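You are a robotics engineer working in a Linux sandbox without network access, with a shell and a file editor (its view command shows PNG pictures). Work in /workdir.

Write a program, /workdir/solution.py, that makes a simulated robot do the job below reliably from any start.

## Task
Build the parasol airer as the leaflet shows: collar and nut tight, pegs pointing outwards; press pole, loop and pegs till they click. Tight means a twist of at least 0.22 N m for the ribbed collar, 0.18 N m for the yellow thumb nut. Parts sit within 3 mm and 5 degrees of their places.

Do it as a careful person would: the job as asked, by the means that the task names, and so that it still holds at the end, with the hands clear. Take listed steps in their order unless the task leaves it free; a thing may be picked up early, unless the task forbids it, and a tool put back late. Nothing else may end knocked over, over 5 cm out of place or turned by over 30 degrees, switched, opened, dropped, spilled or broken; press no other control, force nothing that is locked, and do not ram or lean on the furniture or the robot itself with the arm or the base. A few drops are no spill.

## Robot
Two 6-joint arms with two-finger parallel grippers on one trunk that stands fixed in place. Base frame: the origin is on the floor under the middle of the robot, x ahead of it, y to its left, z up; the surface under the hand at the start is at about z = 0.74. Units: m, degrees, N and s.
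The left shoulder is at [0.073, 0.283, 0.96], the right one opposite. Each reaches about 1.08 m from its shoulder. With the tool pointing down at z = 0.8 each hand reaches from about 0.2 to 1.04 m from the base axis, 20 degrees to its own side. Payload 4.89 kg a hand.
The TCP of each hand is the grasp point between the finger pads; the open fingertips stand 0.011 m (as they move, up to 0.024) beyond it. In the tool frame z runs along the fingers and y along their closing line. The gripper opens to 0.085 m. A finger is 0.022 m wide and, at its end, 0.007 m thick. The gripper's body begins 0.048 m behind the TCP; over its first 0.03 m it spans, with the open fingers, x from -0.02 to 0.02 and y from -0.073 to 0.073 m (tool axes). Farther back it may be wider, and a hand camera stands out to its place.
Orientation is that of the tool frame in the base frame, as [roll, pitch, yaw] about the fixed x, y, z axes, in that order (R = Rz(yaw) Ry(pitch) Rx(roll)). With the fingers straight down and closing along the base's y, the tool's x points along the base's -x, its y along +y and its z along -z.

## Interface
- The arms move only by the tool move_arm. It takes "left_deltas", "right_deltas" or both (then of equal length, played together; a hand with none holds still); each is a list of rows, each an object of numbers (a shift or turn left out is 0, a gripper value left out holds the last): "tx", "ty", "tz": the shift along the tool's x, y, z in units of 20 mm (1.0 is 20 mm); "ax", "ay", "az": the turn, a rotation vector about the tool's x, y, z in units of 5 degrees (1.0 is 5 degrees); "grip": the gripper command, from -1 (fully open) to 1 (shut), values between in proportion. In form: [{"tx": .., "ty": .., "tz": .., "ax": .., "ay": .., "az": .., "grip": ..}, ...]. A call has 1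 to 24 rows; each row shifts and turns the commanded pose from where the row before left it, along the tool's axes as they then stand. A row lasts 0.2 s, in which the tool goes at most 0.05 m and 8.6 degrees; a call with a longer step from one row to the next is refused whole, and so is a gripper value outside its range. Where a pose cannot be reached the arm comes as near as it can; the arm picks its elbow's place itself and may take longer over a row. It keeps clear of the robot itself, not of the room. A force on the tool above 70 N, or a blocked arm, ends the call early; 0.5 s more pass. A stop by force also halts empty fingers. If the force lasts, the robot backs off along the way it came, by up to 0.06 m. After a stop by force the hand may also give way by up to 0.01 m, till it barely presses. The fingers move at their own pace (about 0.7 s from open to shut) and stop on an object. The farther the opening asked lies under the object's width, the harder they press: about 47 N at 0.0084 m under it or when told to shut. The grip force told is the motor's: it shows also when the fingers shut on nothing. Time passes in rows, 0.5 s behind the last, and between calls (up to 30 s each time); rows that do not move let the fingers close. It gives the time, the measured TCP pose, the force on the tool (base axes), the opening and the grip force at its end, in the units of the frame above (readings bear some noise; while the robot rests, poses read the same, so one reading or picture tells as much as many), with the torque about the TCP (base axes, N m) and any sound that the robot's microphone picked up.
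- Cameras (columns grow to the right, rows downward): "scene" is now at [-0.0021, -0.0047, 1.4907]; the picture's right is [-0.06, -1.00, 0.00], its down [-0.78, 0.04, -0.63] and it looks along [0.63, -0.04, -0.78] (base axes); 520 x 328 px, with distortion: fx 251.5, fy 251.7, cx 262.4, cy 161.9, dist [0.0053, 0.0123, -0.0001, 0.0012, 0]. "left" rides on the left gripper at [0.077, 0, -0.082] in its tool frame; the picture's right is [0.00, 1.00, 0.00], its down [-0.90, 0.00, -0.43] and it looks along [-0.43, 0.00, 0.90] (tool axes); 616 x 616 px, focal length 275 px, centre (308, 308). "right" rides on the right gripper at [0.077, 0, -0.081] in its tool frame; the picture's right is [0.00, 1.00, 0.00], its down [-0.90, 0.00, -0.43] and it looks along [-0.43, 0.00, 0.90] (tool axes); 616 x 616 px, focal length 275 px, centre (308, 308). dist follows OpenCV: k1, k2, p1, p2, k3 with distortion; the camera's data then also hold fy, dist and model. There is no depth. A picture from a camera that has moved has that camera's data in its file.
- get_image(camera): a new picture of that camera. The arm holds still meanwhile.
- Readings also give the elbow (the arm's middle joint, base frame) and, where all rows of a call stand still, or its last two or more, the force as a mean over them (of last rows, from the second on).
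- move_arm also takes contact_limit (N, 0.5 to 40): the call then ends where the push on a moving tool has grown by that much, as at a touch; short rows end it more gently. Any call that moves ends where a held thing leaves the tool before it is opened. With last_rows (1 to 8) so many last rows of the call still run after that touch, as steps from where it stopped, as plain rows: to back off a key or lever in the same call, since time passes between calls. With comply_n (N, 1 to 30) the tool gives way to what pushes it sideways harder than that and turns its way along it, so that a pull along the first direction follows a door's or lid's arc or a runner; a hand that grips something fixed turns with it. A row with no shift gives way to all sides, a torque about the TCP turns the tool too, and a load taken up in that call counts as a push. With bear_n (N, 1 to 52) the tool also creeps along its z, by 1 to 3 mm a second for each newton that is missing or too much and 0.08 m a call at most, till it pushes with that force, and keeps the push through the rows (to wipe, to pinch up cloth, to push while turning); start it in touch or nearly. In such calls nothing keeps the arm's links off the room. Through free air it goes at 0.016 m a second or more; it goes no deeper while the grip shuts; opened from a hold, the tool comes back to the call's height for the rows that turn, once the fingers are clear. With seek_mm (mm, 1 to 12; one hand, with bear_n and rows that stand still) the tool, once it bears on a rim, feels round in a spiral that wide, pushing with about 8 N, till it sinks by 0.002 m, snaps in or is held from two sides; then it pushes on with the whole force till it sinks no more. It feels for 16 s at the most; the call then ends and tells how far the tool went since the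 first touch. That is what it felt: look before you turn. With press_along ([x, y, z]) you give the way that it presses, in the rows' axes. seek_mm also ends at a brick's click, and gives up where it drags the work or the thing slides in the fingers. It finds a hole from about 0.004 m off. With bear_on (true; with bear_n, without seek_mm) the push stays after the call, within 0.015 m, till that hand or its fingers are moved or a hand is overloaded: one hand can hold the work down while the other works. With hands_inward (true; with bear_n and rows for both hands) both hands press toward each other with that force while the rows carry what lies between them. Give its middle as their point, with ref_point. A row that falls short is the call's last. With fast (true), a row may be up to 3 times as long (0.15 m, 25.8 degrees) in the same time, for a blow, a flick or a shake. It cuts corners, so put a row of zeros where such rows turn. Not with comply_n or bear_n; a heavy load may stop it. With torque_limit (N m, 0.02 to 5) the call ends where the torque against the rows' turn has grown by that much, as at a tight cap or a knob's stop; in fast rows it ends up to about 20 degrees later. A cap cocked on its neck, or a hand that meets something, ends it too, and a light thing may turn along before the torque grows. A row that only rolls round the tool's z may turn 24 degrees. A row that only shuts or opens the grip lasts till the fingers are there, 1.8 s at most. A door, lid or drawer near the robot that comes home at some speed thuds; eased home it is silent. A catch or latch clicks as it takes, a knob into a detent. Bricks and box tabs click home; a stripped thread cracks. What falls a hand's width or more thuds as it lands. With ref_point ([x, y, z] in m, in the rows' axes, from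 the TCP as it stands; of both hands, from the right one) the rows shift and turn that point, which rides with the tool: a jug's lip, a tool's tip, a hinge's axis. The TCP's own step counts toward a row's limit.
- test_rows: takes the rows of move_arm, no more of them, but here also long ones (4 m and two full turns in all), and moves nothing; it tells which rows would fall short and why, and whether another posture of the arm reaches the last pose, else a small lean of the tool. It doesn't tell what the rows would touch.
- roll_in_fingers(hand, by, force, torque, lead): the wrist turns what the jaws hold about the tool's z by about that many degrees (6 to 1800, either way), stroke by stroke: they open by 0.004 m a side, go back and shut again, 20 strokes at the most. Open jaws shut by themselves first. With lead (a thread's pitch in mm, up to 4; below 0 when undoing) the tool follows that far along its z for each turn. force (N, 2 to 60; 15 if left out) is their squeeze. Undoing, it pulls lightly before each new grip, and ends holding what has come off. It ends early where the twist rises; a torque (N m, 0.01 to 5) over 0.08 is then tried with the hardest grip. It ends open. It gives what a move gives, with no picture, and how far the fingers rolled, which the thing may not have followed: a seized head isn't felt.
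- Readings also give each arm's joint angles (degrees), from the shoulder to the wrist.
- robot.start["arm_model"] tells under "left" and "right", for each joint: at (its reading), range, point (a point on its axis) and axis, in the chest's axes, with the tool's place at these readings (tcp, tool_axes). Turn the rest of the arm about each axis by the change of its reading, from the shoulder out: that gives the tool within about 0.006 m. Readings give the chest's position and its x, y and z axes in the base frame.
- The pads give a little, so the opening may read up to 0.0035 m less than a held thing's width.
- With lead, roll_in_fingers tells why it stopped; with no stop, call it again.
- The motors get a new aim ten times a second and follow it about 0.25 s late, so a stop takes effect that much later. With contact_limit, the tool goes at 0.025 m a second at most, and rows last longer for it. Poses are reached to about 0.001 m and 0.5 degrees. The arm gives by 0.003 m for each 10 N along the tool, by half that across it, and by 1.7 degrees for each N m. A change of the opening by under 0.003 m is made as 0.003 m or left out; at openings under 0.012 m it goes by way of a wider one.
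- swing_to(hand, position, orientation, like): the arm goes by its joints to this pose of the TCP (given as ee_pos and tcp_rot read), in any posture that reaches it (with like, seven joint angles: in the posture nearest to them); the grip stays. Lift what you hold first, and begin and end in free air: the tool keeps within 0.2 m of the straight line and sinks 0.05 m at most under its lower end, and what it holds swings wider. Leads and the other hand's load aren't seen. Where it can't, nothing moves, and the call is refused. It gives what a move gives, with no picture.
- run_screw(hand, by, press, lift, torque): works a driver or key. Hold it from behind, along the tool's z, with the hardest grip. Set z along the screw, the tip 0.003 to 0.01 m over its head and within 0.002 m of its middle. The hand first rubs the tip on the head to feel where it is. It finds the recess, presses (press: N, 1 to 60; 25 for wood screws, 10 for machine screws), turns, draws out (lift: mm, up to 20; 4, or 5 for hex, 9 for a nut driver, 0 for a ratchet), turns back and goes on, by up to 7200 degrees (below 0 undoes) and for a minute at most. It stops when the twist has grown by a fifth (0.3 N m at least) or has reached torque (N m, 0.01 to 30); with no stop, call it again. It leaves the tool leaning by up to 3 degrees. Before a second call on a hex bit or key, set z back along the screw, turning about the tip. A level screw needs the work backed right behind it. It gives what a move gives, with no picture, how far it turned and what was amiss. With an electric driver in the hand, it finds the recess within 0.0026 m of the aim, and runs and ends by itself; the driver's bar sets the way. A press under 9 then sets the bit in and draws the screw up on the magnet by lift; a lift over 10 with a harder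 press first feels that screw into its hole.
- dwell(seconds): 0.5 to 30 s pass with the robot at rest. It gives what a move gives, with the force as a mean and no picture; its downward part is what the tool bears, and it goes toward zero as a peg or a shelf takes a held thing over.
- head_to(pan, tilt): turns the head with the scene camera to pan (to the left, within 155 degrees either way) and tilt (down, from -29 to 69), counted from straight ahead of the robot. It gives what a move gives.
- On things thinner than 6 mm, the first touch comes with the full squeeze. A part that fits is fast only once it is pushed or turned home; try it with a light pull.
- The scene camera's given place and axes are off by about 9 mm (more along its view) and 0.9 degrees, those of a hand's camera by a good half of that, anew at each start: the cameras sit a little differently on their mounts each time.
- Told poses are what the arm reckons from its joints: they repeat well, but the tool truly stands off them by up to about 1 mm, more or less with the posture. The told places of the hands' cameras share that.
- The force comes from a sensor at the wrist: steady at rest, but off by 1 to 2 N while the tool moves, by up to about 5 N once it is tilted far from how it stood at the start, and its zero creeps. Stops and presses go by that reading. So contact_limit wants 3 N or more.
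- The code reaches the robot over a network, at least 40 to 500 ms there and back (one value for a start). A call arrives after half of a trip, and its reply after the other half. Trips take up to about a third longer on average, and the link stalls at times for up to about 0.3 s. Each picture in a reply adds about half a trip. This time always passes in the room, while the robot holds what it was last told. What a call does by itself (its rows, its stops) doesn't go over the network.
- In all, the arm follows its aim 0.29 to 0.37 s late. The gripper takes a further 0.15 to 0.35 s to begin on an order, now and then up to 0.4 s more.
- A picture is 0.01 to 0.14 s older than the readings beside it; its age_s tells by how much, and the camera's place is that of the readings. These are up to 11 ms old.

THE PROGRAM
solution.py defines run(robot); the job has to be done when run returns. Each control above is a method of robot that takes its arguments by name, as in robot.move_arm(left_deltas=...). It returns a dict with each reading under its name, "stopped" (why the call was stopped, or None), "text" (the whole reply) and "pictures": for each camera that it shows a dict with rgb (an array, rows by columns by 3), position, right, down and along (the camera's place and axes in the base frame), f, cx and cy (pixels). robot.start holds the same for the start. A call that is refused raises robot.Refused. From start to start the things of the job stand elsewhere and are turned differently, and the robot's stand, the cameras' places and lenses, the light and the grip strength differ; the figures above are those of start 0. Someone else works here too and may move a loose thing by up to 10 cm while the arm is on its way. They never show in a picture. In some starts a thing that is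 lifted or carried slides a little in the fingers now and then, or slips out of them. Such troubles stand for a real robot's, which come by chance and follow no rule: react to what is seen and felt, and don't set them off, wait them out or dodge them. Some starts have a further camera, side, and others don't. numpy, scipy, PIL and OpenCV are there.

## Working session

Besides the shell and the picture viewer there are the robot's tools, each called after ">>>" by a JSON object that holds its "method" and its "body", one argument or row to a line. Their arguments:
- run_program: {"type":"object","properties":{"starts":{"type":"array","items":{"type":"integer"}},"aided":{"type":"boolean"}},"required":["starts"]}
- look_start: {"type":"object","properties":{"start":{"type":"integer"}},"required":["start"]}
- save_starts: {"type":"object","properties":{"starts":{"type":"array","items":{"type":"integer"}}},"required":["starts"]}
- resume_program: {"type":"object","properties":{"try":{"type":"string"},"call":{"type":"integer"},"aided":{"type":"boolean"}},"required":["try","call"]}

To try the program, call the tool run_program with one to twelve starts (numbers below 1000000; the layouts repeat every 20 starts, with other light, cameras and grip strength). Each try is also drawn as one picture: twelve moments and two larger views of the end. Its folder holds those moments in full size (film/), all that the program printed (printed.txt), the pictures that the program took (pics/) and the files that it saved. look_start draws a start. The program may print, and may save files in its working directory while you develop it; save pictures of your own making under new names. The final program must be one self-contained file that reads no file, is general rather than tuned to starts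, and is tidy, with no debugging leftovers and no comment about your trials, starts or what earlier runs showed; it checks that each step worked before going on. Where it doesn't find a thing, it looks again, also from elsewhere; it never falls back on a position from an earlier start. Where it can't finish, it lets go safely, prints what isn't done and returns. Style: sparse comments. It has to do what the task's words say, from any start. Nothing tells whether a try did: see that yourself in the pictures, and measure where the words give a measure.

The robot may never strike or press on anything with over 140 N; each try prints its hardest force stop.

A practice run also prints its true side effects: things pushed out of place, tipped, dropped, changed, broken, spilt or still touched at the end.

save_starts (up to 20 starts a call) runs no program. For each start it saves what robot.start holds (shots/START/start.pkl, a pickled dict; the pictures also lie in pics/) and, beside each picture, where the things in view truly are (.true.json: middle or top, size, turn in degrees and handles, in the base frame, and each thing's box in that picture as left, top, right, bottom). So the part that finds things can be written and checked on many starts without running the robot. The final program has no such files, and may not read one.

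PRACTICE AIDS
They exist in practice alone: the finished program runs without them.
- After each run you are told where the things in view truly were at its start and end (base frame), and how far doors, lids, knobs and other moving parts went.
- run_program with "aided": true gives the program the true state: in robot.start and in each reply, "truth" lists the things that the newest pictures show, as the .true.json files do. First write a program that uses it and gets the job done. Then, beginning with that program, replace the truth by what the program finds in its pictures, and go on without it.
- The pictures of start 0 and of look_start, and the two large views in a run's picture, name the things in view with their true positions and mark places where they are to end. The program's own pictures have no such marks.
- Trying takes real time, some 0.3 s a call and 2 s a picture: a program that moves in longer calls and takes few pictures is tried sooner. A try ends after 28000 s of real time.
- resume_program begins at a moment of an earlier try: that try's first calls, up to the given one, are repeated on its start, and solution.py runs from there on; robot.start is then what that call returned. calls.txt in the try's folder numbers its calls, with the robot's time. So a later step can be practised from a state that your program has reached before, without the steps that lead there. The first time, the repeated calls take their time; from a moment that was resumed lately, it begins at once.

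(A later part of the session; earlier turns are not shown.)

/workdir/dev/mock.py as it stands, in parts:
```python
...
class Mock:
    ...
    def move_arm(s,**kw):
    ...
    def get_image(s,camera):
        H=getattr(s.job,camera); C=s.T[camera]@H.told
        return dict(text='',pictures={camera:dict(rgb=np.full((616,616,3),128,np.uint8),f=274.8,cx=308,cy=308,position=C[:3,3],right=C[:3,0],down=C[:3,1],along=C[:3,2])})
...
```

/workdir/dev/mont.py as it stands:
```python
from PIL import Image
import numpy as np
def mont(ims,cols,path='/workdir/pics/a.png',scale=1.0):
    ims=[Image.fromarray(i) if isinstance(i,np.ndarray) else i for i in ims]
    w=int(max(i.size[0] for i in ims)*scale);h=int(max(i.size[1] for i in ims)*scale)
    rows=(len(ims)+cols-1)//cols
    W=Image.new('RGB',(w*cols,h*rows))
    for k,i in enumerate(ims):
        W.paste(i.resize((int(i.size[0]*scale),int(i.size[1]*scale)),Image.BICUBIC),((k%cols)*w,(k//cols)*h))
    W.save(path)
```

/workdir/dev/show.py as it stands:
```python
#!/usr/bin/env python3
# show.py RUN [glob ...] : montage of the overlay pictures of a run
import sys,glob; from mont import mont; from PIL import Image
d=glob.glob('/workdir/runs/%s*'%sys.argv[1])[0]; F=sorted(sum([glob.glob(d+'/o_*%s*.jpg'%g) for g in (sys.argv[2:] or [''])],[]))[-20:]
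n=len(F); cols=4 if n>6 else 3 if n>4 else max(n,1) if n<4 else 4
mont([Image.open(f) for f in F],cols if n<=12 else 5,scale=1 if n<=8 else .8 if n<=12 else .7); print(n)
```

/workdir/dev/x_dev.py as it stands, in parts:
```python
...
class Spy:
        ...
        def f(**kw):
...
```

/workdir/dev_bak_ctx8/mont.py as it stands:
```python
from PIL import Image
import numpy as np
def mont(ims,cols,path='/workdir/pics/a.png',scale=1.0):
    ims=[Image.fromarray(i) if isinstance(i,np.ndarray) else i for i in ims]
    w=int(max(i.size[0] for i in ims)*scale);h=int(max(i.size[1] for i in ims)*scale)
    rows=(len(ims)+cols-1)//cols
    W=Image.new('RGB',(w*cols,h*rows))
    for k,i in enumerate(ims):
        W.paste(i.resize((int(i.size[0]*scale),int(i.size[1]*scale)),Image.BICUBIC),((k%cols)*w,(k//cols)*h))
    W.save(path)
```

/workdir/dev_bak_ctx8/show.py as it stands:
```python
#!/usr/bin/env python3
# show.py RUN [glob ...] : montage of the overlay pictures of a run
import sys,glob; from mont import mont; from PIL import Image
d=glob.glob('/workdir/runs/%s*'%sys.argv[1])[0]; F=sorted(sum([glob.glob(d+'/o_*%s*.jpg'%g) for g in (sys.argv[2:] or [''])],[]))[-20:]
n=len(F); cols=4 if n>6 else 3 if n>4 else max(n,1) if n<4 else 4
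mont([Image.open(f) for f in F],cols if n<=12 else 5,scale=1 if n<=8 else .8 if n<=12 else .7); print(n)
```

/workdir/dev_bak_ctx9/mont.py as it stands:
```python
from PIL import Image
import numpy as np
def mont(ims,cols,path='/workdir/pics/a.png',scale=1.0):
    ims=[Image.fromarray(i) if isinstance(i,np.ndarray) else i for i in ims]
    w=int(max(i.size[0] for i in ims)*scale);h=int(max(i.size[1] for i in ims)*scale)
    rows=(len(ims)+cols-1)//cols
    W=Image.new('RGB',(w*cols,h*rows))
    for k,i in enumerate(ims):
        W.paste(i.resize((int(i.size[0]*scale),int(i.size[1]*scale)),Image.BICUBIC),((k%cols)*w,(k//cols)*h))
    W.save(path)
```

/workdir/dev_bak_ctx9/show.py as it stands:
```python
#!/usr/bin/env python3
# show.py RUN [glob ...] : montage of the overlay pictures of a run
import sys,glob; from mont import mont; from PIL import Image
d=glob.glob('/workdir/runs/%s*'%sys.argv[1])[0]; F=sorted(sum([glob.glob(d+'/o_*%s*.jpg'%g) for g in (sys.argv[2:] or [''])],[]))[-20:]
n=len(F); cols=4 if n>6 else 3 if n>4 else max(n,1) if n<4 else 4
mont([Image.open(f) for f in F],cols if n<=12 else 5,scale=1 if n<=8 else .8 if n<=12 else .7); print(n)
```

```bash
cd /workdir/runs; grep -n "gasket" 030_start63/log.txt | cut -c1-200; a=$(grep -n "^plan gasket" 030_start63/log.txt | head -1 | cut -d: -f1); sed -n "$a,$((a+62))p" 030_start63/log.txt | cut -c1-200
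```

```text
30:plan gasket (-99.1 -344.4 10.0) (0.0 -0.0 -0.0) right 0.30 w57 o73 (-99.1 -344.4 30.8) (180.0 0.0 -165.0) | right 0.79 w57 o67 (-0.3 1.7 42.1) (180.0 0.0 -165.0)
33:pre gasket (-0.2 -0.8 -0.1) (0.2 1.2 0.0) 0.50 153
41:held gasket (0.2 0.0 -0.2) (-0.1 -1.6 -0.0) 0.43 313
51:gasket at 29.3
56:gasket at 1.2
plan gasket (-99.1 -344.4 10.0) (0.0 -0.0 -0.0) right 0.30 w57 o73 (-99.1 -344.4 30.8) (180.0 0.0 -165.0) | right 0.79 w57 o67 (-0.3 1.7 42.1) (180.0 0.0 -165.0)
#36 t78 n9  R p(-99.8 -344.5 80.8) e(-0.1 -0.3 -0.0) 0.0 F(-0 1 -1) M(-0.14 0.01 0.00) g14.0/0 
#37 t80 n1  R p(-99.6 -344.4 80.8) e(0.1 -0.2 -0.0) 0.1 F(-0 1 -1) M(-0.20 0.00 -0.01) g73.8/0 
pre gasket (-0.2 -0.8 -0.1) (0.2 1.2 0.0) 0.50 153
#39 t84 n12 contact_limit=10 R p(-99.5 -345.0 30.7) e(0.4 -0.0 -0.0) 0.1 F(-0 0 0) M(-0.02 -0.05 0.00) g73.8/0 
#40 t85 n1  R p(-99.6 -345.0 30.8) e(0.3 -0.0 0.1) 0.1 F(-0 -0 0) M(-0.01 -0.05 -0.01) g56.7/3 
#41 t86 n1  R p(-99.5 -345.0 30.8) e(0.4 -0.0 0.1) 0.1 F(-0 -0 -0) M(0.01 0.01 -0.01) g61.6/0 
#42 t88 n1  R p(-99.5 -345.0 30.8) e(0.4 -0.0 0.1) 0.1 F(-0 -0 0) M(0.01 -0.02 -0.01) g56.7/1 
#43 t90 n7 contact_limit=12 R p(-99.9 -345.1 62.5) e(0.0 -0.1 -0.2) 0.1 F(-0 1 -1) M(-0.13 -0.02 -0.03) g56.7/1 
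#44 t93 n11  R p(33.4 11.4 91.8) e(-0.1 0.7 -0.3) 0.1 F(-0 1 -0) M(-0.12 -0.02 -0.02) g56.7/0 
#46 t94 n3  R p(-1.0 2.0 81.8) e(-0.7 0.3 -0.3) 0.1 F(-1 0 -0) M(-0.09 -0.08 -0.02) g56.7/0 
held gasket (0.2 0.0 -0.2) (-0.1 -1.6 -0.0) 0.43 313
goal (0.6 -1.4 -0.0) (0.0 0.0 0.0) 0.50 117
#48 t98 n10 contact_limit=7 R p(1.0 0.9 55.8) e(0.2 0.4 -0.1) 0.2 F(-1 1 0) M(-0.15 -0.05 -0.01) g56.7/0 
#49 t100 n1  R p(1.0 0.9 55.8) e(0.2 0.4 -0.1) 0.2 F(-0 1 0) M(-0.17 -0.03 -0.02) g67.5/0 
#50 t101 n5  R p(2.0 1.7 105.0) e(-0.4 0.2 -0.8) 0.0 F(0 0 -1) M(-0.05 0.08 -0.01) g67.5/0 
== checkpoint 050 call 50
#51 t103 n1  R p(2.0 1.8 105.0) e(-0.4 0.3 -0.8) 0.0 F(0 1 -1) M(-0.10 0.03 -0.02) g45.5/0 
#52 t105 n7  R p(0.1 0.7 81.1) e(-0.2 0.4 -0.7) 0.3 F(-0 1 -0) M(-0.11 0.00 0.00) g45.5/0 
#53 t108 n20 contact_limit=35 R p(0.4 1.6 76.8) e(0.1 1.3 47.0) 0.3 F(-3 2 5) M(-0.08 -0.07 -0.06) g45.8/2 row 10 (right hand): TOUCH
#54 t108 swing_to position=[0.64 0.01 0.82] like=[ 26.   40.8   0.   82.4 123.3  89.7 -64. ] orientation=[179.9   0.3 -90. ] R p(0.4 1.7 77.1) e(0.1 1.4 47.3) 0.3 F(-1 1 1) M(-0.14 -0.12 -0.02) g45.5/
gasket at 29.3
#55 t110 n2  R p(0.3 0.5 81.5) e(0.0 0.2 -0.3) 0.3 F(0 1 -0) M(-0.14 0.02 -0.02) g45.1/0 
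#56 t112 n7  R p(0.5 0.6 81.6) e(0.2 0.3 -0.2) 0.4 F(0 1 -1) M(-0.14 0.02 -0.02) g45.1/0 
#57 t116 n20 contact_limit=35 R p(1.3 -0.9 49.0) e(1.0 -1.2 19.2) 0.9 F(-0 -1 4) M(-0.23 -0.02 -0.04) g46.5/2 row 19 (right hand): TOUCH
#58 t117 swing_to position=[0.64 0.01 0.8 ] like=[ 26.2  43.1   0.   83.  125.8  90.8  26.1] orientation=[-179.1    0.1 -180. ] R p(1.3 -1.1 49.0) e(1.0 -1.4 19.2) 0.9 F(0 0 -0) M(-0.14 0.05 -0.02) g4
gasket at 1.2
#59 t119 n6  R p(0.5 0.1 82.3) e(0.2 -0.2 0.5) 0.4 F(0 0 0) M(-0.06 0.06 -0.05) g45.8/0 
== checkpoint 059 call 59
plan collar (-0.7 -162.2 0.0) (-0.0 -0.0 18.1) right 0.18 w58 o75 (-0.7 -162.2 22.4) (-180.0 0.0 -161.9) | right 0.06 w58 o68 (0.3 0.3 48.4) (180.0 0.0 -165.0)
#60 t124 n5  R p(-0.6 -161.8 72.7) e(0.3 0.4 0.3) 0.1 F(0 1 -0) M(-0.17 0.07 -0.01) g45.8/0 
#61 t125 n1  R p(-0.7 -161.9 72.6) e(0.2 0.3 0.2) 0.1 F(-0 0 -0) M(-0.11 -0.04 -0.01) g75.2/0 
pre collar (0.0 0.5 -0.0) (-0.0 -0.3 -0.0) 0.44 177
#63 t129 n12 contact_limit=10 R p(-0.5 -161.7 22.8) e(0.3 0.0 0.4) 0.1 F(-0 0 -0) M(-0.04 0.02 0.00) g75.2/0 
#64 t131 n1  R p(-0.6 -161.7 22.9) e(0.2 0.0 0.5) 0.1 F(0 0 0) M(-0.05 0.04 0.00) g57.7/44 
#65 t133 n7 contact_limit=12 R p(-1.2 -161.8 54.6) e(-0.4 -0.1 0.2) 0.1 F(-0 0 -1) M(-0.02 -0.02 -0.05) g57.7/44 
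#66 t136 n7  R p(34.1 10.0 93.1) e(0.0 0.7 -0.3) 0.3 F(-0 0 -1) M(-0.08 -0.05 -0.02) g57.7/44 
#68 t137 n3  R p(0.8 0.2 83.9) e(0.5 -0.1 0.5) 0.3 F(-0 0 0) M(-0.06 -0.03 -0.02) g57.7/44 
held collar (0.3 0.0 -0.0) (-0.2 -1.5 -0.0) 0.41 329
goal (0.9 0.3 -0.3) (0.0 -0.0 -0.0) 0.46 147
#70 t140 n3  R p(1.6 0.5 78.4) e(-0.2 -0.3 0.1) 0.1 F(-0 0 -1) M(-0.07 -0.06 0.00) g57.7/44 
#71 t143 n16 contact_limit=7 R p(0.9 0.3 54.7) e(-0.9 -0.5 12.4) 0.1 F(-4 0 1) M(-0.14 -0.02 0.00) g57.7/44 row 11 (right hand): TOUCH
#72 t144 swing_to position=[0.64 0.01 0.8 ] like=[ 26.   43.1   0.   81.6 123.2  89.9  10.9] orientation=[-179.8   -1.5 -165. ] R p(0.9 0.3 54.7) e(-0.9 -0.5 12.4) 0.1 F(-1 1 0) M(-0.14 0.01 0.00) g57
height 6.4 (-0.9 -0.5)
height 6.4 (-0.9 -0.5)
#73 t145 n1  R p(0.8 0.3 54.7) e(-0.1 0.0 0.0) 0.0 F(-0 1 0) M(-0.20 -0.05 0.00) g68.3/0 
#74 t147 n5  R p(2.5 0.6 104.8) e(0.5 -0.2 0.1) 0.0 F(-0 1 -1) M(-0.11 -0.05 -0.02) g68.3/0 
after collar (-1.1 0.0 -0.2) (-0.0 -0.5 0.0) 0.49 149
== checkpoint 075 call 75
#76 t148 n1  R p(1.3 0.3 107.7) e(0.1 -0.3 0.6) 0.2 F(-0 1 -0) M(-0.15 -0.01 -0.04) g68.3/0 
#77 t149 n1  R p(1.1 0.4 106.8) e(-0.1 -0.2 -0.3) 0.2 F(-0 0 -0) M(-0.08 -0.01 -0.05) g72.4/0 
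#78 t153 n12 contact_limit=10 R p(1.4 0.3 56.7) e(0.2 -0.3 -0.4) 0.2 F(-0 1 -1) M(-0.17 -0.02 -0.01) g72.4/0 
#79 t208 roll_in_fingers by=1500 lead=2 torque=0.07 force=20 R p(0.8 0.3 55.1) e(-0.4 -0.3 -2.0) 76.5 F(0 2 -1) M(-0.24 0.02 -0.02) g71.7/0 fingers rolled: 626.0 | strokes: 6 | stopped: the twist at t
#80 t209 swing_to position=[0.64 0.01 0.8 ] like=[ 26.1  42.3   0.   83.8 126.7  90.3  87.7] orientation=[179.3   0.3 118.4] R p(0.8 0.3 55.0) e(-0.4 -0.3 -2.1) 76.5 F(1 1 -0) M(-0.20 0.11 -0.01) g71.
#81 t213 n16  R p(0.8 0.3 55.2) e(0.0 0.0 0.1) 0.3 F(-1 0 -0) M(-0.02 -0.08 -0.02) g71.7/0 
#82 t215 n1  R p(0.7 0.4 55.5) e(-0.1 0.1 0.4) 0.2 F(-0 0 -0) M(-0.07 -0.03 -0.01) g58.8/44 
twist 0.01
#83 t216 n1  R p(0.7 0.4 55.5) e(-0.1 0.1 0.4) 0.3 F(-0 0 0) M(-0.03 0.01 0.03) g58.8/45 
twist 0.05
#84 t217 n1  R p(0.7 0.4 55.4) e(-0.1 0.1 0.3) 0.1 F(-0 1 -1) M(-0.19 0.00 0.02) g58.8/44 
twist 0.04
#85 t218 n1  R p(0.7 0.4 55.4) e(-0.1 0.1 0.3) 0.3 F(-1 1 -1) M(-0.16 -0.11 0.02) g58.8/45 
twist 0.04
```

```bash
cd /workdir/dev; python3 show.py 030_start63 gasket collar
```

```text
7
```

View /workdir/pics/a.png

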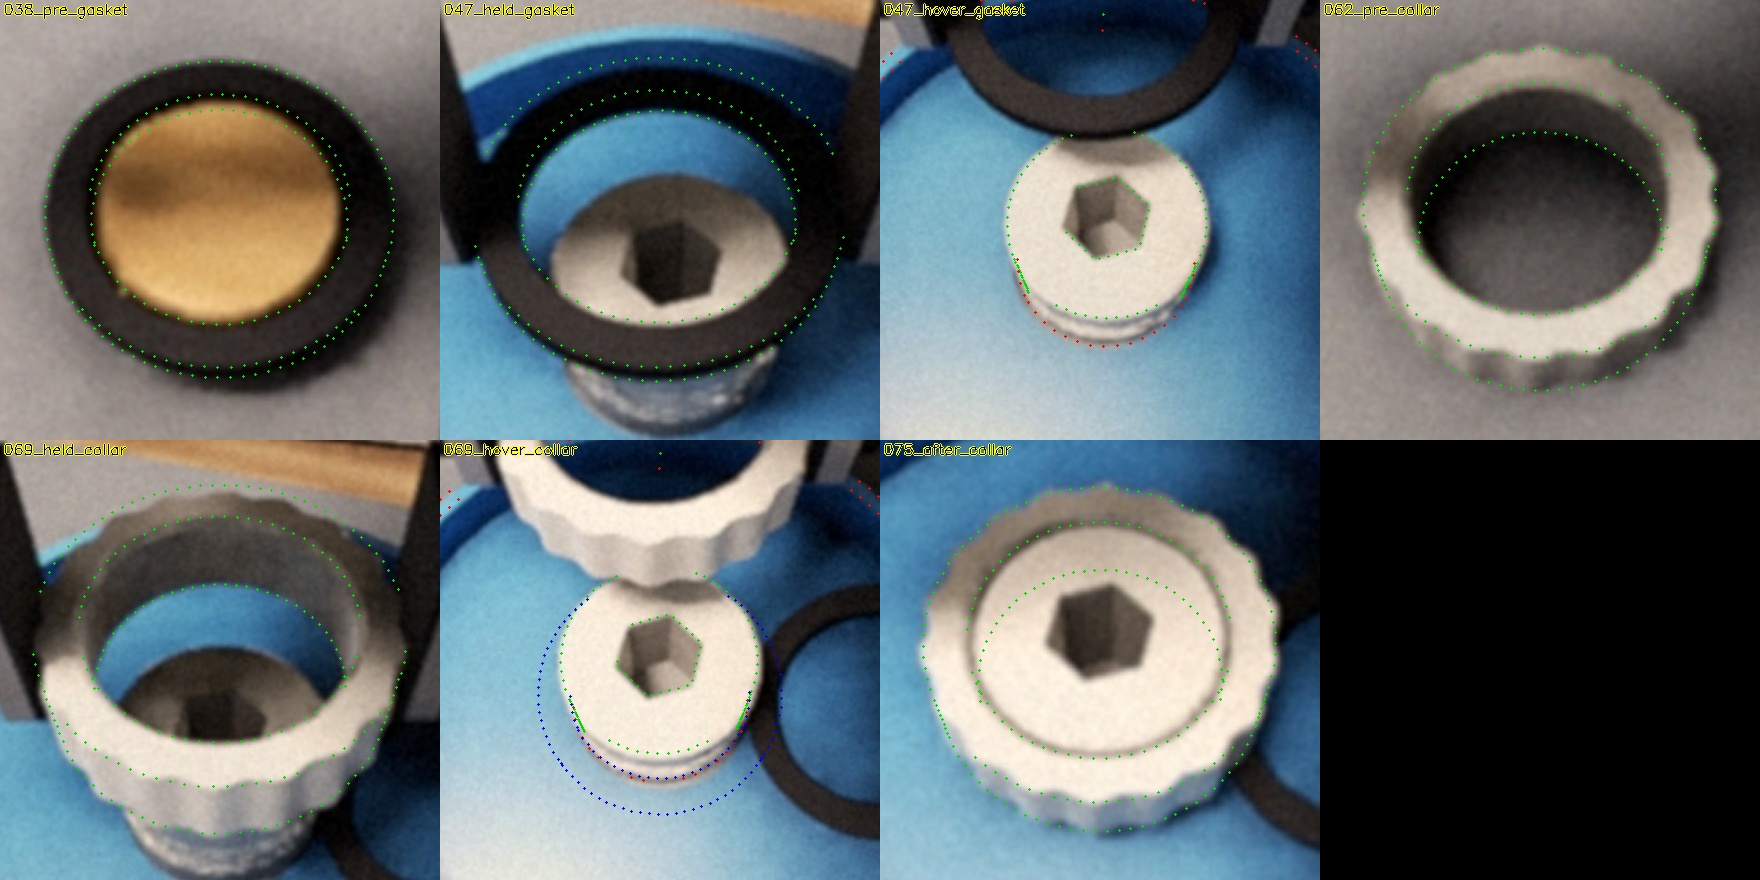

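```bash
cd /workdir/runs; for d in 02[3-9]* 030*; do echo "$d $(grep -h '^held gasket\|^gasket at' $d/log.txt | tr '\n' ' ') $(grep -A1 '^held gasket' $d/log.txt | grep goal | tr '\n' ' ')"; done | grep held | cut -c1-220; grep -n "gasket\|foot=" ../dev/m3_parts.py; sed -n '/def pad_edges/,$p' ../dev/m3_parts.py | head -30
```

```text
023_start23 held gasket (-0.8 -0.1 -0.7) (-3.0 -5.1 0.1) 0.17 156  
023_start25 held gasket (-0.1 -0.0 0.3) (0.1 -0.0 0.0) 0.64 157 gasket at 0.2 gasket at 0.3  goal (0.5 0.7 0.0) (-0.0 0.0 0.0) 0.66 112 
023_start29 held gasket (-0.1 -0.0 -0.1) (-0.2 -1.7 -0.0) 0.46 157 gasket at 0.3 gasket at 0.7  goal (0.5 -1.4 0.0) (-0.0 0.0 -0.0) 0.53 111 
024_start24 held gasket (-1.3 0.1 -0.4) (-0.1 -5.9 -0.0) 0.21 155 held gasket (0.2 0.9 17.0) (-0.5 -2.4 -0.0) 0.36 169 gasket at -5.1 gasket at -5.4 held gasket (-0.2 0.3 18.2) (-0.4 -3.2 -0.0) 0.39 172 gasket at -5.1 ga
024_start30 held gasket (-3.0 0.1 -1.1) (-0.0 -1.9 3.0) 0.20 155 held gasket (0.6 0.0 -0.0) (-0.5 -1.4 -0.0) 0.55 153 gasket at 0.7 gasket at 0.6  goal (-0.3 1.2 0.6) (-0.0 -0.0 -0.0) 0.61 110 
024_start32 held gasket (0.1 -0.0 0.4) (0.0 0.0 -0.0) 0.60 156 gasket at 0.9 gasket at 0.9  goal (-0.1 1.1 0.7) (-0.0 -0.0 -0.0) 0.65 109 
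024_start33 held gasket (0.4 -0.0 0.2) (-0.1 -1.3 -0.0) 0.54 157 gasket at 0.8 gasket at 0.8  goal (0.5 0.6 0.1) (-0.0 0.0 -0.0) 0.63 114 
028_start41 held gasket (-0.1 -0.0 0.3) (0.2 0.1 -0.0) 0.57 156 gasket at 0.1 gasket at 0.9  goal (0.7 -1.3 0.1) (-0.0 0.0 0.0) 0.63 113 
028_start42 held gasket (0.2 0.0 -0.3) (-0.1 -1.9 -0.0) 0.42 156 gasket at 0.8 gasket at 0.8  goal (0.9 -1.2 0.1) (-0.0 -0.0 -0.0) 0.51 113 
028_start44 held gasket (0.3 -0.0 0.3) (0.2 -0.0 0.0) 0.62 156 gasket at 0.6 gasket at 0.8  goal (0.1 0.4 0.1) (-0.0 0.0 -0.0) 0.64 106 
028_start53 held gasket (0.4 0.0 0.4) (0.1 0.1 -0.0) 0.63 155 gasket at 0.8 gasket at 0.5  goal (0.4 1.1 0.5) (-0.0 -0.0 0.0) 0.60 118 
029_start46 held gasket (-0.3 0.0 -3.1) (-0.2 -7.0 -0.0) 0.18 159 held gasket (0.3 -0.1 -0.1) (0.4 -1.5 0.0) 0.49 158 gasket at 0.6 gasket at 0.5  goal (0.7 -0.7 -0.1) (-0.0 0.0 -0.0) 0.53 107 
029_start47 held gasket (0.4 -0.0 0.3) (0.2 -0.4 0.0) 0.48 157 gasket at -0.1 gasket at 0.6  goal (-0.1 0.7 0.1) (0.0 0.0 -0.1) 0.64 81 
029_start48 held gasket (-0.2 0.0 0.2) (-0.0 -0.1 -0.0) 0.59 156 gasket at 0.9 gasket at 0.9  goal (0.9 -1.3 0.1) (-0.0 -0.0 -0.0) 0.59 108 
029_start51 held gasket (0.1 -0.0 0.4) (0.1 0.2 -0.0) 0.57 157 gasket at 0.8 gasket at 0.7  goal (0.5 -1.1 0.0) (-0.0 0.0 -0.0) 0.63 110 
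029_start54 held gasket (0.2 -0.0 0.5) (0.1 0.1 -0.0) 0.58 160 gasket at 0.0 gasket at -0.2  goal (-0.0 0.6 0.5) (-0.0 0.0 -0.0) 0.65 105 
029_start55 held gasket (-0.1 -0.0 -0.0) (-0.2 -1.1 0.0) 0.56 157 gasket at 0.5 gasket at 0.6  goal (0.6 -1.2 0.1) (-0.0 0.0 -0.0) 0.64 112 
029_start56 held gasket (-0.2 -0.0 0.3) (0.1 0.3 0.0) 0.54 156 gasket at -0.2 gasket at 0.2  goal (-0.1 1.0 0.0) (0.0 0.0 0.0) 0.59 123 
029_start58 held gasket (-0.0 0.0 -0.0) (-0.1 -1.5 -0.0) 0.44 156 gasket at 0.4 gasket at 0.3  goal (0.1 1.2 0.0) (0.0 0.0 -0.0) 0.53 117 
030_start60 held gasket (0.2 -0.0 0.1) (0.0 -0.3 0.0) 0.54 313 gasket at 0.8 gasket at 1.0  goal (0.3 -1.1 0.5) (0.0 -0.0 0.0) 0.62 106 
030_start62 held gasket (0.7 -0.0 -0.2) (-0.0 -1.5 -0.0) 0.58 313 gasket at 0.6 gasket at 0.5  goal (0.3 -1.1 0.0) (-0.0 0.0 -0.0) 0.62 115 
030_start63 held gasket (0.2 0.0 -0.2) (-0.1 -1.6 -0.0) 0.43 313 gasket at 29.3 gasket at 1.2  goal (0.6 -1.4 -0.0) (0.0 0.0 0.0) 0.50 117 
030_start65 held gasket (0.2 -0.1 0.1) (-0.1 -0.0 -0.0) 0.60 314 gasket at 0.9 gasket at 0.6  goal (0.3 -1.1 0.4) (-0.0 -0.0 -0.0) 0.59 106 
030_start68 held gasket (0.6 -0.0 0.9) (-0.1 0.5 0.0) 0.64 311 gasket at 0.1 gasket at 0.1  goal (-0.0 -1.4 0.1) (0.0 0.0 0.0) 0.68 109 
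030_start74 held gasket (0.4 -0.0 0.4) (0.1 0.3 -0.0) 0.54 315 gasket at 0.9 gasket at 1.1  goal (0.3 0.7 0.0) (-0.0 0.0 -0.0) 0.64 110 
030_start77 held gasket (-0.1 0.0 0.2) (-0.0 -0.1 0.0) 0.67 320 gasket at 0.4 gasket at 0.6  goal (0.3 1.1 0.6) (0.0 0.0 -0.0) 0.67 104 
030_start79 held gasket (-0.4 -0.0 -0.1) (0.3 -0.3 0.0) 0.57 314 gasket at 1.3 gasket at 1.3  goal (0.9 -0.7 0.4) (-0.0 -0.0 -0.0) 0.66 110 
68:    foot=Shape(2).rod(73.6, 0, 17).rod(20.4, 17, 47.4).outline(hexagon(16), 47.4, 1, turn(Z, 30), hole=True).done(),
70:    gasket=knob(21.6, 28.7, 4.7, 2),
def pad_edges(gap):
    """The edges that a hand's own camera sees on its open finger pads."""
    s, g = Shape(0.7).solid(oblong(-1, 1, -1, 1), -1, 1), gap / MM / 2
    for a, b in (((-10.65, g, -22), (-10.65, g, 6)), ((-7, g, 12.1), (7, g, 12.1)), ((11, g + 1.5, 8.9), (11, g + 5.5, 8.9)),
                 ((11, g + 1.45, -22), (11, g + 1.45, 7)), ((11, g + 2, -25.05), (11, g + 5.5, -25.05))):
        for side in (1, -1):
            s.edge(np.array(a) * [1, side, 1], np.array(b) * [1, side, 1], X, -X, np.eye(4))
    return s.done()


CAMERA_HOUSING = Shape(6).box(35, 104, -23, 23, -125, -70).done()
```

```bash
cd /workdir/dev; python3 - <<'E'
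import glob
from mont import mont; from PIL import Image
F=sorted(glob.glob('/workdir/runs/030*/o_*held_gasket.jpg'))+sorted(glob.glob('/workdir/runs/029*/o_*held_gasket.jpg'))[:7]
print([f.split('/')[-2][-2:] for f in F])
mont([Image.open(f) for f in F],5,scale=.8)
E
```

```text
['60', '62', '63', '65', '68', '74', '77', '79', '46', '46', '47', '48', '51', '54', '55']
```

View /workdir/pics/a.png

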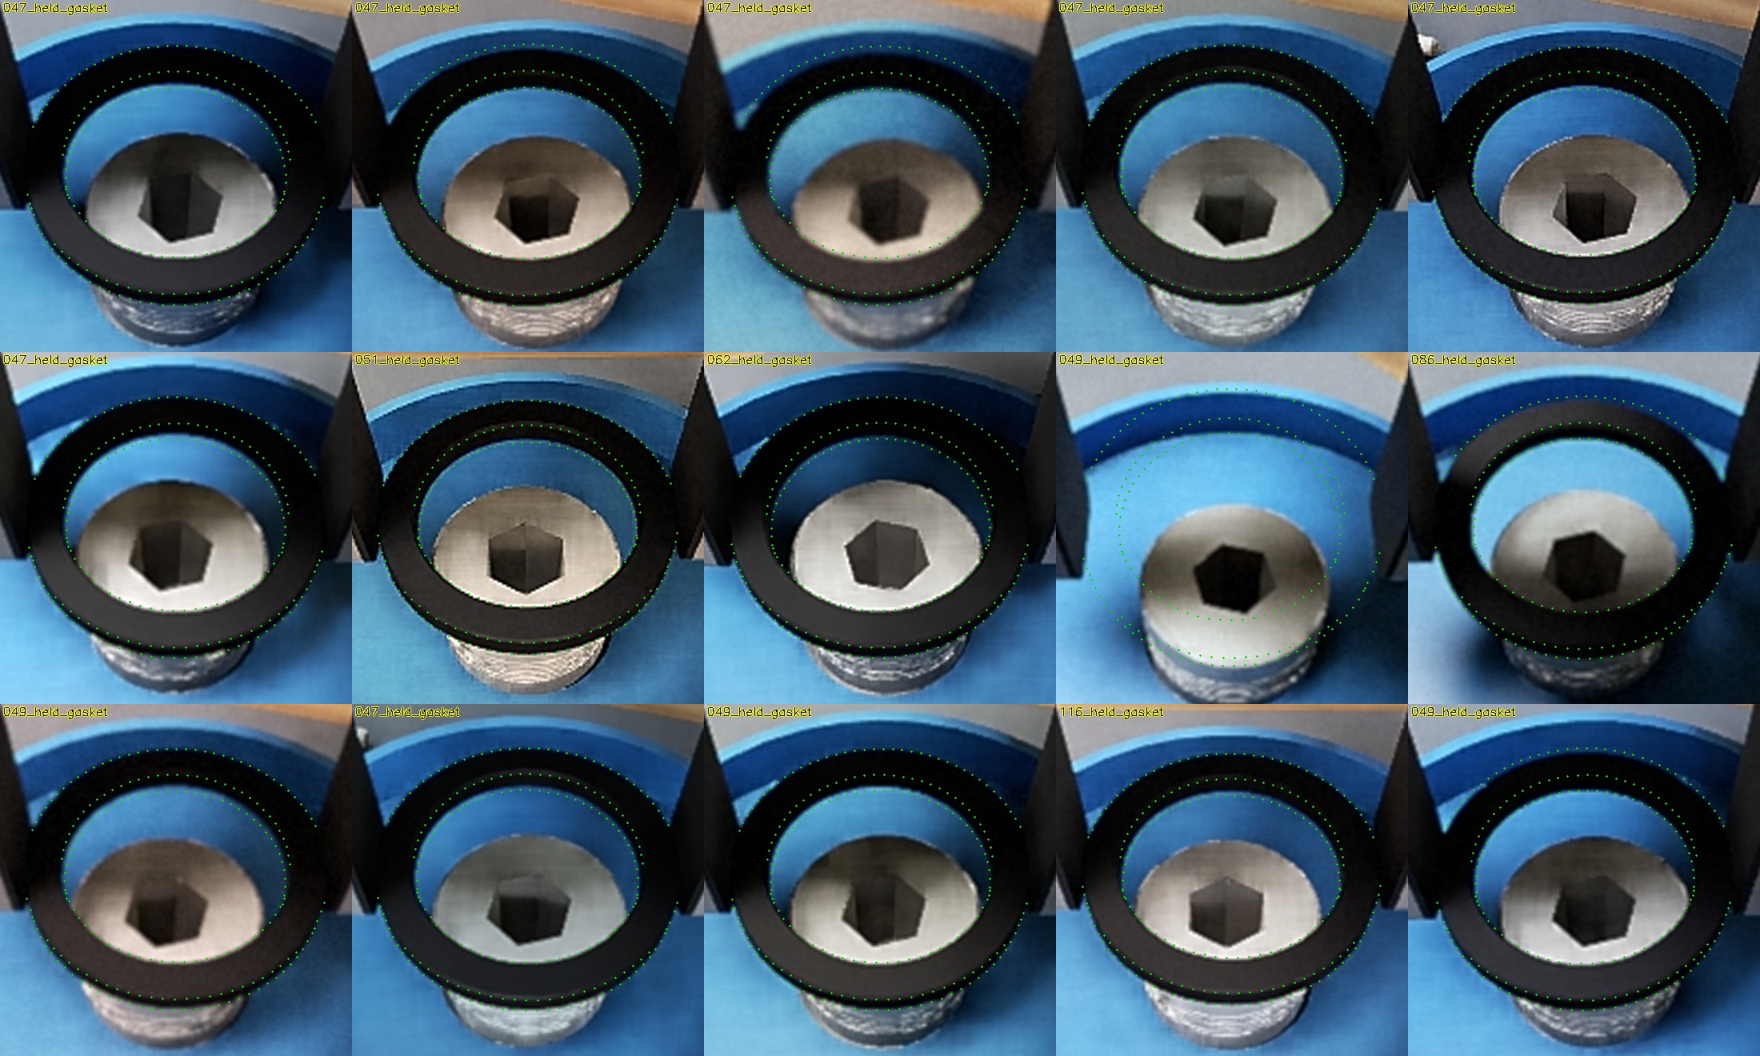

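```bash
cd /workdir/dev; cat e_full.py; cat e5.py | head -30; cat mk.sh; cat > e6.py <<'E'
@guarded
def run(robot):
    r=robot.get_image(camera='right'); cv2.imwrite('g0.png',r['pictures']['right']['rgb'][...,::-1])
    robot.move_arm(right_deltas=[dict(grip=-.6)])
    r=robot.get_image(camera='right'); cv2.imwrite('g1.png',r['pictures']['right']['rgb'][...,::-1])
    robot.move_arm(right_deltas=[dict(tz=-1.25)]*2)
    r=robot.get_image(camera='right'); cv2.imwrite('g2.png',r['pictures']['right']['rgb'][...,::-1])
    robot.move_arm(right_deltas=[dict(tx=1,ay=1)]*4)
    r=robot.get_image(camera='right'); cv2.imwrite('g3.png',r['pictures']['right']['rgb'][...,::-1])
E
./mk.sh x_dev.py e6.py; grep -n "^#48 \|^#49 " ../runs/030_start60/log.txt | cut -c1-150
```

```text
@guarded
def run(robot):
    job=fresh(robot,Job); job.survey()
    log('survey',pr(job.board.pose),' '.join('%s%.2f'%(t.kind[:2],t.merit) for t in job.loose))
    job.build(); job.leave()
    log('END',job.robot.last['t'])
@guarded
def run(robot):
    job=restore(robot,'/workdir/runs/024_start24/ck_035.pkl',Job)
    thing=next(t for t in job.loose if t.kind=='gasket'); hold=job.plan([thing],job.places('gasket'))[0]; hand=hold.hand
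    job.come_to(hold)
    def G(): return '%.1f/%.1f'%(hand.gap*1000,hand.squeeze)
    for target,dz in ((.8,-3),(.8,0),(1.4,-3),(1.4,0),(2.,-3),(.5,-3),(.8,-3),(1.1,-3)):
        job.travel(hand,hold.tool@shift(0,0,-.05),hold.opening)
        view=job.snap(hand); seen=fit([view],thing,slack((1.5,1.5,.3),(1,1,3)),job.things(thing))
        T=shift((seen.middle-thing.middle)*(1,1,0))@up(dz)@hold.tool
        job.approach(hand,T); out=[]; ask=56.3
        for k in range(8):
            job.grip(hand,ask*MM); out.append('%.2f>%s'%(ask,G()))
            if abs(hand.squeeze-target)<.35: break
            ask+=(hand.squeeze-target)/3.3 if hand.squeeze>.4 else -.25
            if k<7: job.grip(hand,.0615)
        job.line(hand,up(10)@T,step=.004); out.append('| '+G())
        job.line(hand,up(60)@T,step=.012); out.append(G())
        view=job.snap(hand); held=thing.at(hand.pose@inv(T)@seen.pose); s=best_fit([view],held,slack(1.5,3),[])
        log('TRY',target,dz,' '.join(out),'support %.2f'%s.support,difference(held.pose,s.pose,hand.pose,held.middle))
        draw(job,'try',view,[s],box=(308,330,150))
        if s.support>.3:
            job.line(hand,up(12)@T); job.line(hand,up(.5)@T,step=.005,contact_limit=5); job.back_off(hand,hold.opening)
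        else: job.grip(hand,hold.opening)
#!/bin/bash
# usage: mk.sh extra1.py extra2.py ...  -> solution.py from all m*.py modules plus the extras
cd /workdir/dev
for f in m[1-9]_*.py mA_*.py mB_*.py mC_*.py "$@"; do [ -f $f ] && grep -v -E '^from (m[0-9A-Z]|x_)[a-z_0-9]* import' $f; done > ../solution.py
python3 -m py_compile ../solution.py
43:#48 t112 n9 contact_limit=7 R p(0.2 1.1 55.5) e(0.4 0.2 -0.7) 0.3 F(-0 0 0) M(-0.07 -0.04 0.02) g56.7/0 
44:#49 t113 n1  R p(0.2 1.1 55.6) e(0.4 0.2 -0.6) 0.2 F(-0 0 0) M(-0.05 -0.06 0.03) g67.6/0 
```

>>> {"method": "resume_program", "body": {
  "try": "030_start63",
  "call": 48
}}

```text
start 63: the program ran to its end; ended at 103 s after 7 calls; force stops 0; side effects: none; picture: runs/031_start63/film.png
truly, at the start (base frame, m): drip dish middle [0.67, -0.285, 0.758], turned -90.0 degrees; dish gasket middle [0.535, -0.335, 0.761], turned -90.0 degrees; slotted hub middle [0.475, -0.155, 0.76], turned -90.0 degrees; airer arm middle [0.675, 0.372, 0.77], turned 0.0 degrees; airer arm middle [0.675, 0.335, 0.77], turned 0.0 degrees; airer arm middle [0.568, 0.263, 0.755], turned 90.0 degrees; airer arm middle [0.675, 0.261, 0.77], turned 0.0 degrees; airer arm middle [0.675, 0.224, 0.77], turned 0.0 degrees; airer arm middle [0.675, 0.187, 0.77], turned 0.0 degrees; clamp disc middle [0.467, -0.24, 0.761], turned -90.0 degrees; ribbed collar middle [0.634, -0.152, 0.757], turned -34.0 degrees; six-sided pole middle [0.47, 0.007, 0.769], turned 97.0 degrees; clip-on peg middle [0.515, 0.378, 0.756], turned -175.0 degrees; clip-on peg middle [0.445, 0.362, 0.756], turned 20.0 degrees; clip-on peg middle [0.527, 0.298, 0.795], turned -180.0 degrees; clip-on peg middle [0.482, 0.255, 0.756], turned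 -133.0 degrees
truly, at the end (base frame, m): drip dish middle [0.634, 0.011, 0.776], turned -97.0 degrees; dish gasket middle [0.636, 0.004, 0.792], turned -93.0 degrees; slotted hub middle [0.475, -0.155, 0.76], turned -90.0 degrees; airer arm middle [0.675, 0.372, 0.77], turned 0.0 degrees; airer arm middle [0.675, 0.335, 0.77], turned 0.0 degrees; airer arm middle [0.568, 0.263, 0.755], turned 90.0 degrees; airer arm middle [0.675, 0.261, 0.77], turned 0.0 degrees; airer arm middle [0.675, 0.224, 0.77], turned 0.0 degrees; airer arm middle [0.675, 0.187, 0.77], turned 0.0 degrees; clamp disc middle [0.467, -0.24, 0.761], turned -90.0 degrees; ribbed collar middle [0.634, -0.152, 0.757], turned -34.0 degrees; six-sided pole middle [0.47, 0.007, 0.769], turned 97.0 degrees; clip-on peg middle [0.515, 0.378, 0.756], turned -175.0 degrees; clip-on peg middle [0.445, 0.362, 0.756], turned 20.0 degrees; clip-on peg middle [0.527, 0.298, 0.795], turned -180.0 degrees; clip-on peg middle [0.482, 0.255, 0.756], turned -133.0 degrees
```

>>> {"method": "resume_program", "body": {
  "try": "030_start60",
  "call": 48
}}

```text
start 60: the program ran to its end; ended at 119 s after 7 calls; force stops 0; side effects: none; picture: runs/032_start60/film.png
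truly, at the start (base frame, m): drip dish middle [0.67, -0.335, 0.758], turned -90.0 degrees; dish gasket middle [0.535, -0.385, 0.761], turned -90.0 degrees; slotted hub middle [0.617, -0.216, 0.76], turned 10.0 degrees; airer arm middle [0.675, 0.322, 0.77], turned 0.0 degrees; airer arm middle [0.666, 0.29, 0.755], turned 88.0 degrees; airer arm middle [0.585, 0.235, 0.755], turned 93.0 degrees; airer arm middle [0.744, 0.22, 0.76], turned -1.0 degrees; airer arm middle [0.675, 0.174, 0.77], turned 0.0 degrees; airer arm middle [0.675, 0.137, 0.77], turned 0.0 degrees; clamp disc middle [0.467, -0.29, 0.761], turned -90.0 degrees; ribbed collar middle [0.54, -0.295, 0.757], turned -90.0 degrees; six-sided pole middle [0.47, -0.043, 0.769], turned 98.0 degrees; clip-on peg middle [0.465, 0.168, 0.756], turned 138.0 degrees; clip-on peg middle [0.472, 0.284, 0.756], turned -77.0 degrees; clip-on peg middle [0.453, 0.224, 0.756], turned 163.0 degrees; clip-on peg middle [0.527, 0.21, 0.795], turned -180.0 degrees
truly, at the end (base frame, m): drip dish middle [0.634, -0.039, 0.776], turned -93.0 degrees; dish gasket middle [0.634, -0.04, 0.798], turned -90.0 degrees; slotted hub middle [0.617, -0.216, 0.76], turned 10.0 degrees; airer arm middle [0.675, 0.322, 0.77], turned 0.0 degrees; airer arm middle [0.666, 0.29, 0.755], turned 88.0 degrees; airer arm middle [0.585, 0.235, 0.755], turned 93.0 degrees; airer arm middle [0.744, 0.22, 0.76], turned -1.0 degrees; airer arm middle [0.675, 0.174, 0.77], turned 0.0 degrees; airer arm middle [0.675, 0.137, 0.77], turned 0.0 degrees; clamp disc middle [0.467, -0.29, 0.761], turned -90.0 degrees; ribbed collar middle [0.54, -0.295, 0.757], turned -90.0 degrees; six-sided pole middle [0.47, -0.043, 0.769], turned 97.0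 degrees; clip-on peg middle [0.465, 0.168, 0.756], turned 138.0 degrees; clip-on peg middle [0.472, 0.284, 0.756], turned -77.0 degrees; clip-on peg middle [0.453, 0.224, 0.756], turned 163.0 degrees; clip-on peg middle [0.527, 0.21, 0.795], turned -180.0 degrees
```

```bash
cd /workdir/dev; ./mk.sh x_dev.py e_full.py; python3 - <<'E'
from mont import mont; from PIL import Image
ims=[Image.open('/workdir/runs/%s/g%d.png'%(r,k)).rotate(180).crop((158,130,458,430)).resize((420,420),3) for r in('031_start63','032_start60') for k in range(4)]
mont(ims,4,scale=1)
E
```

```text
(no output)
```

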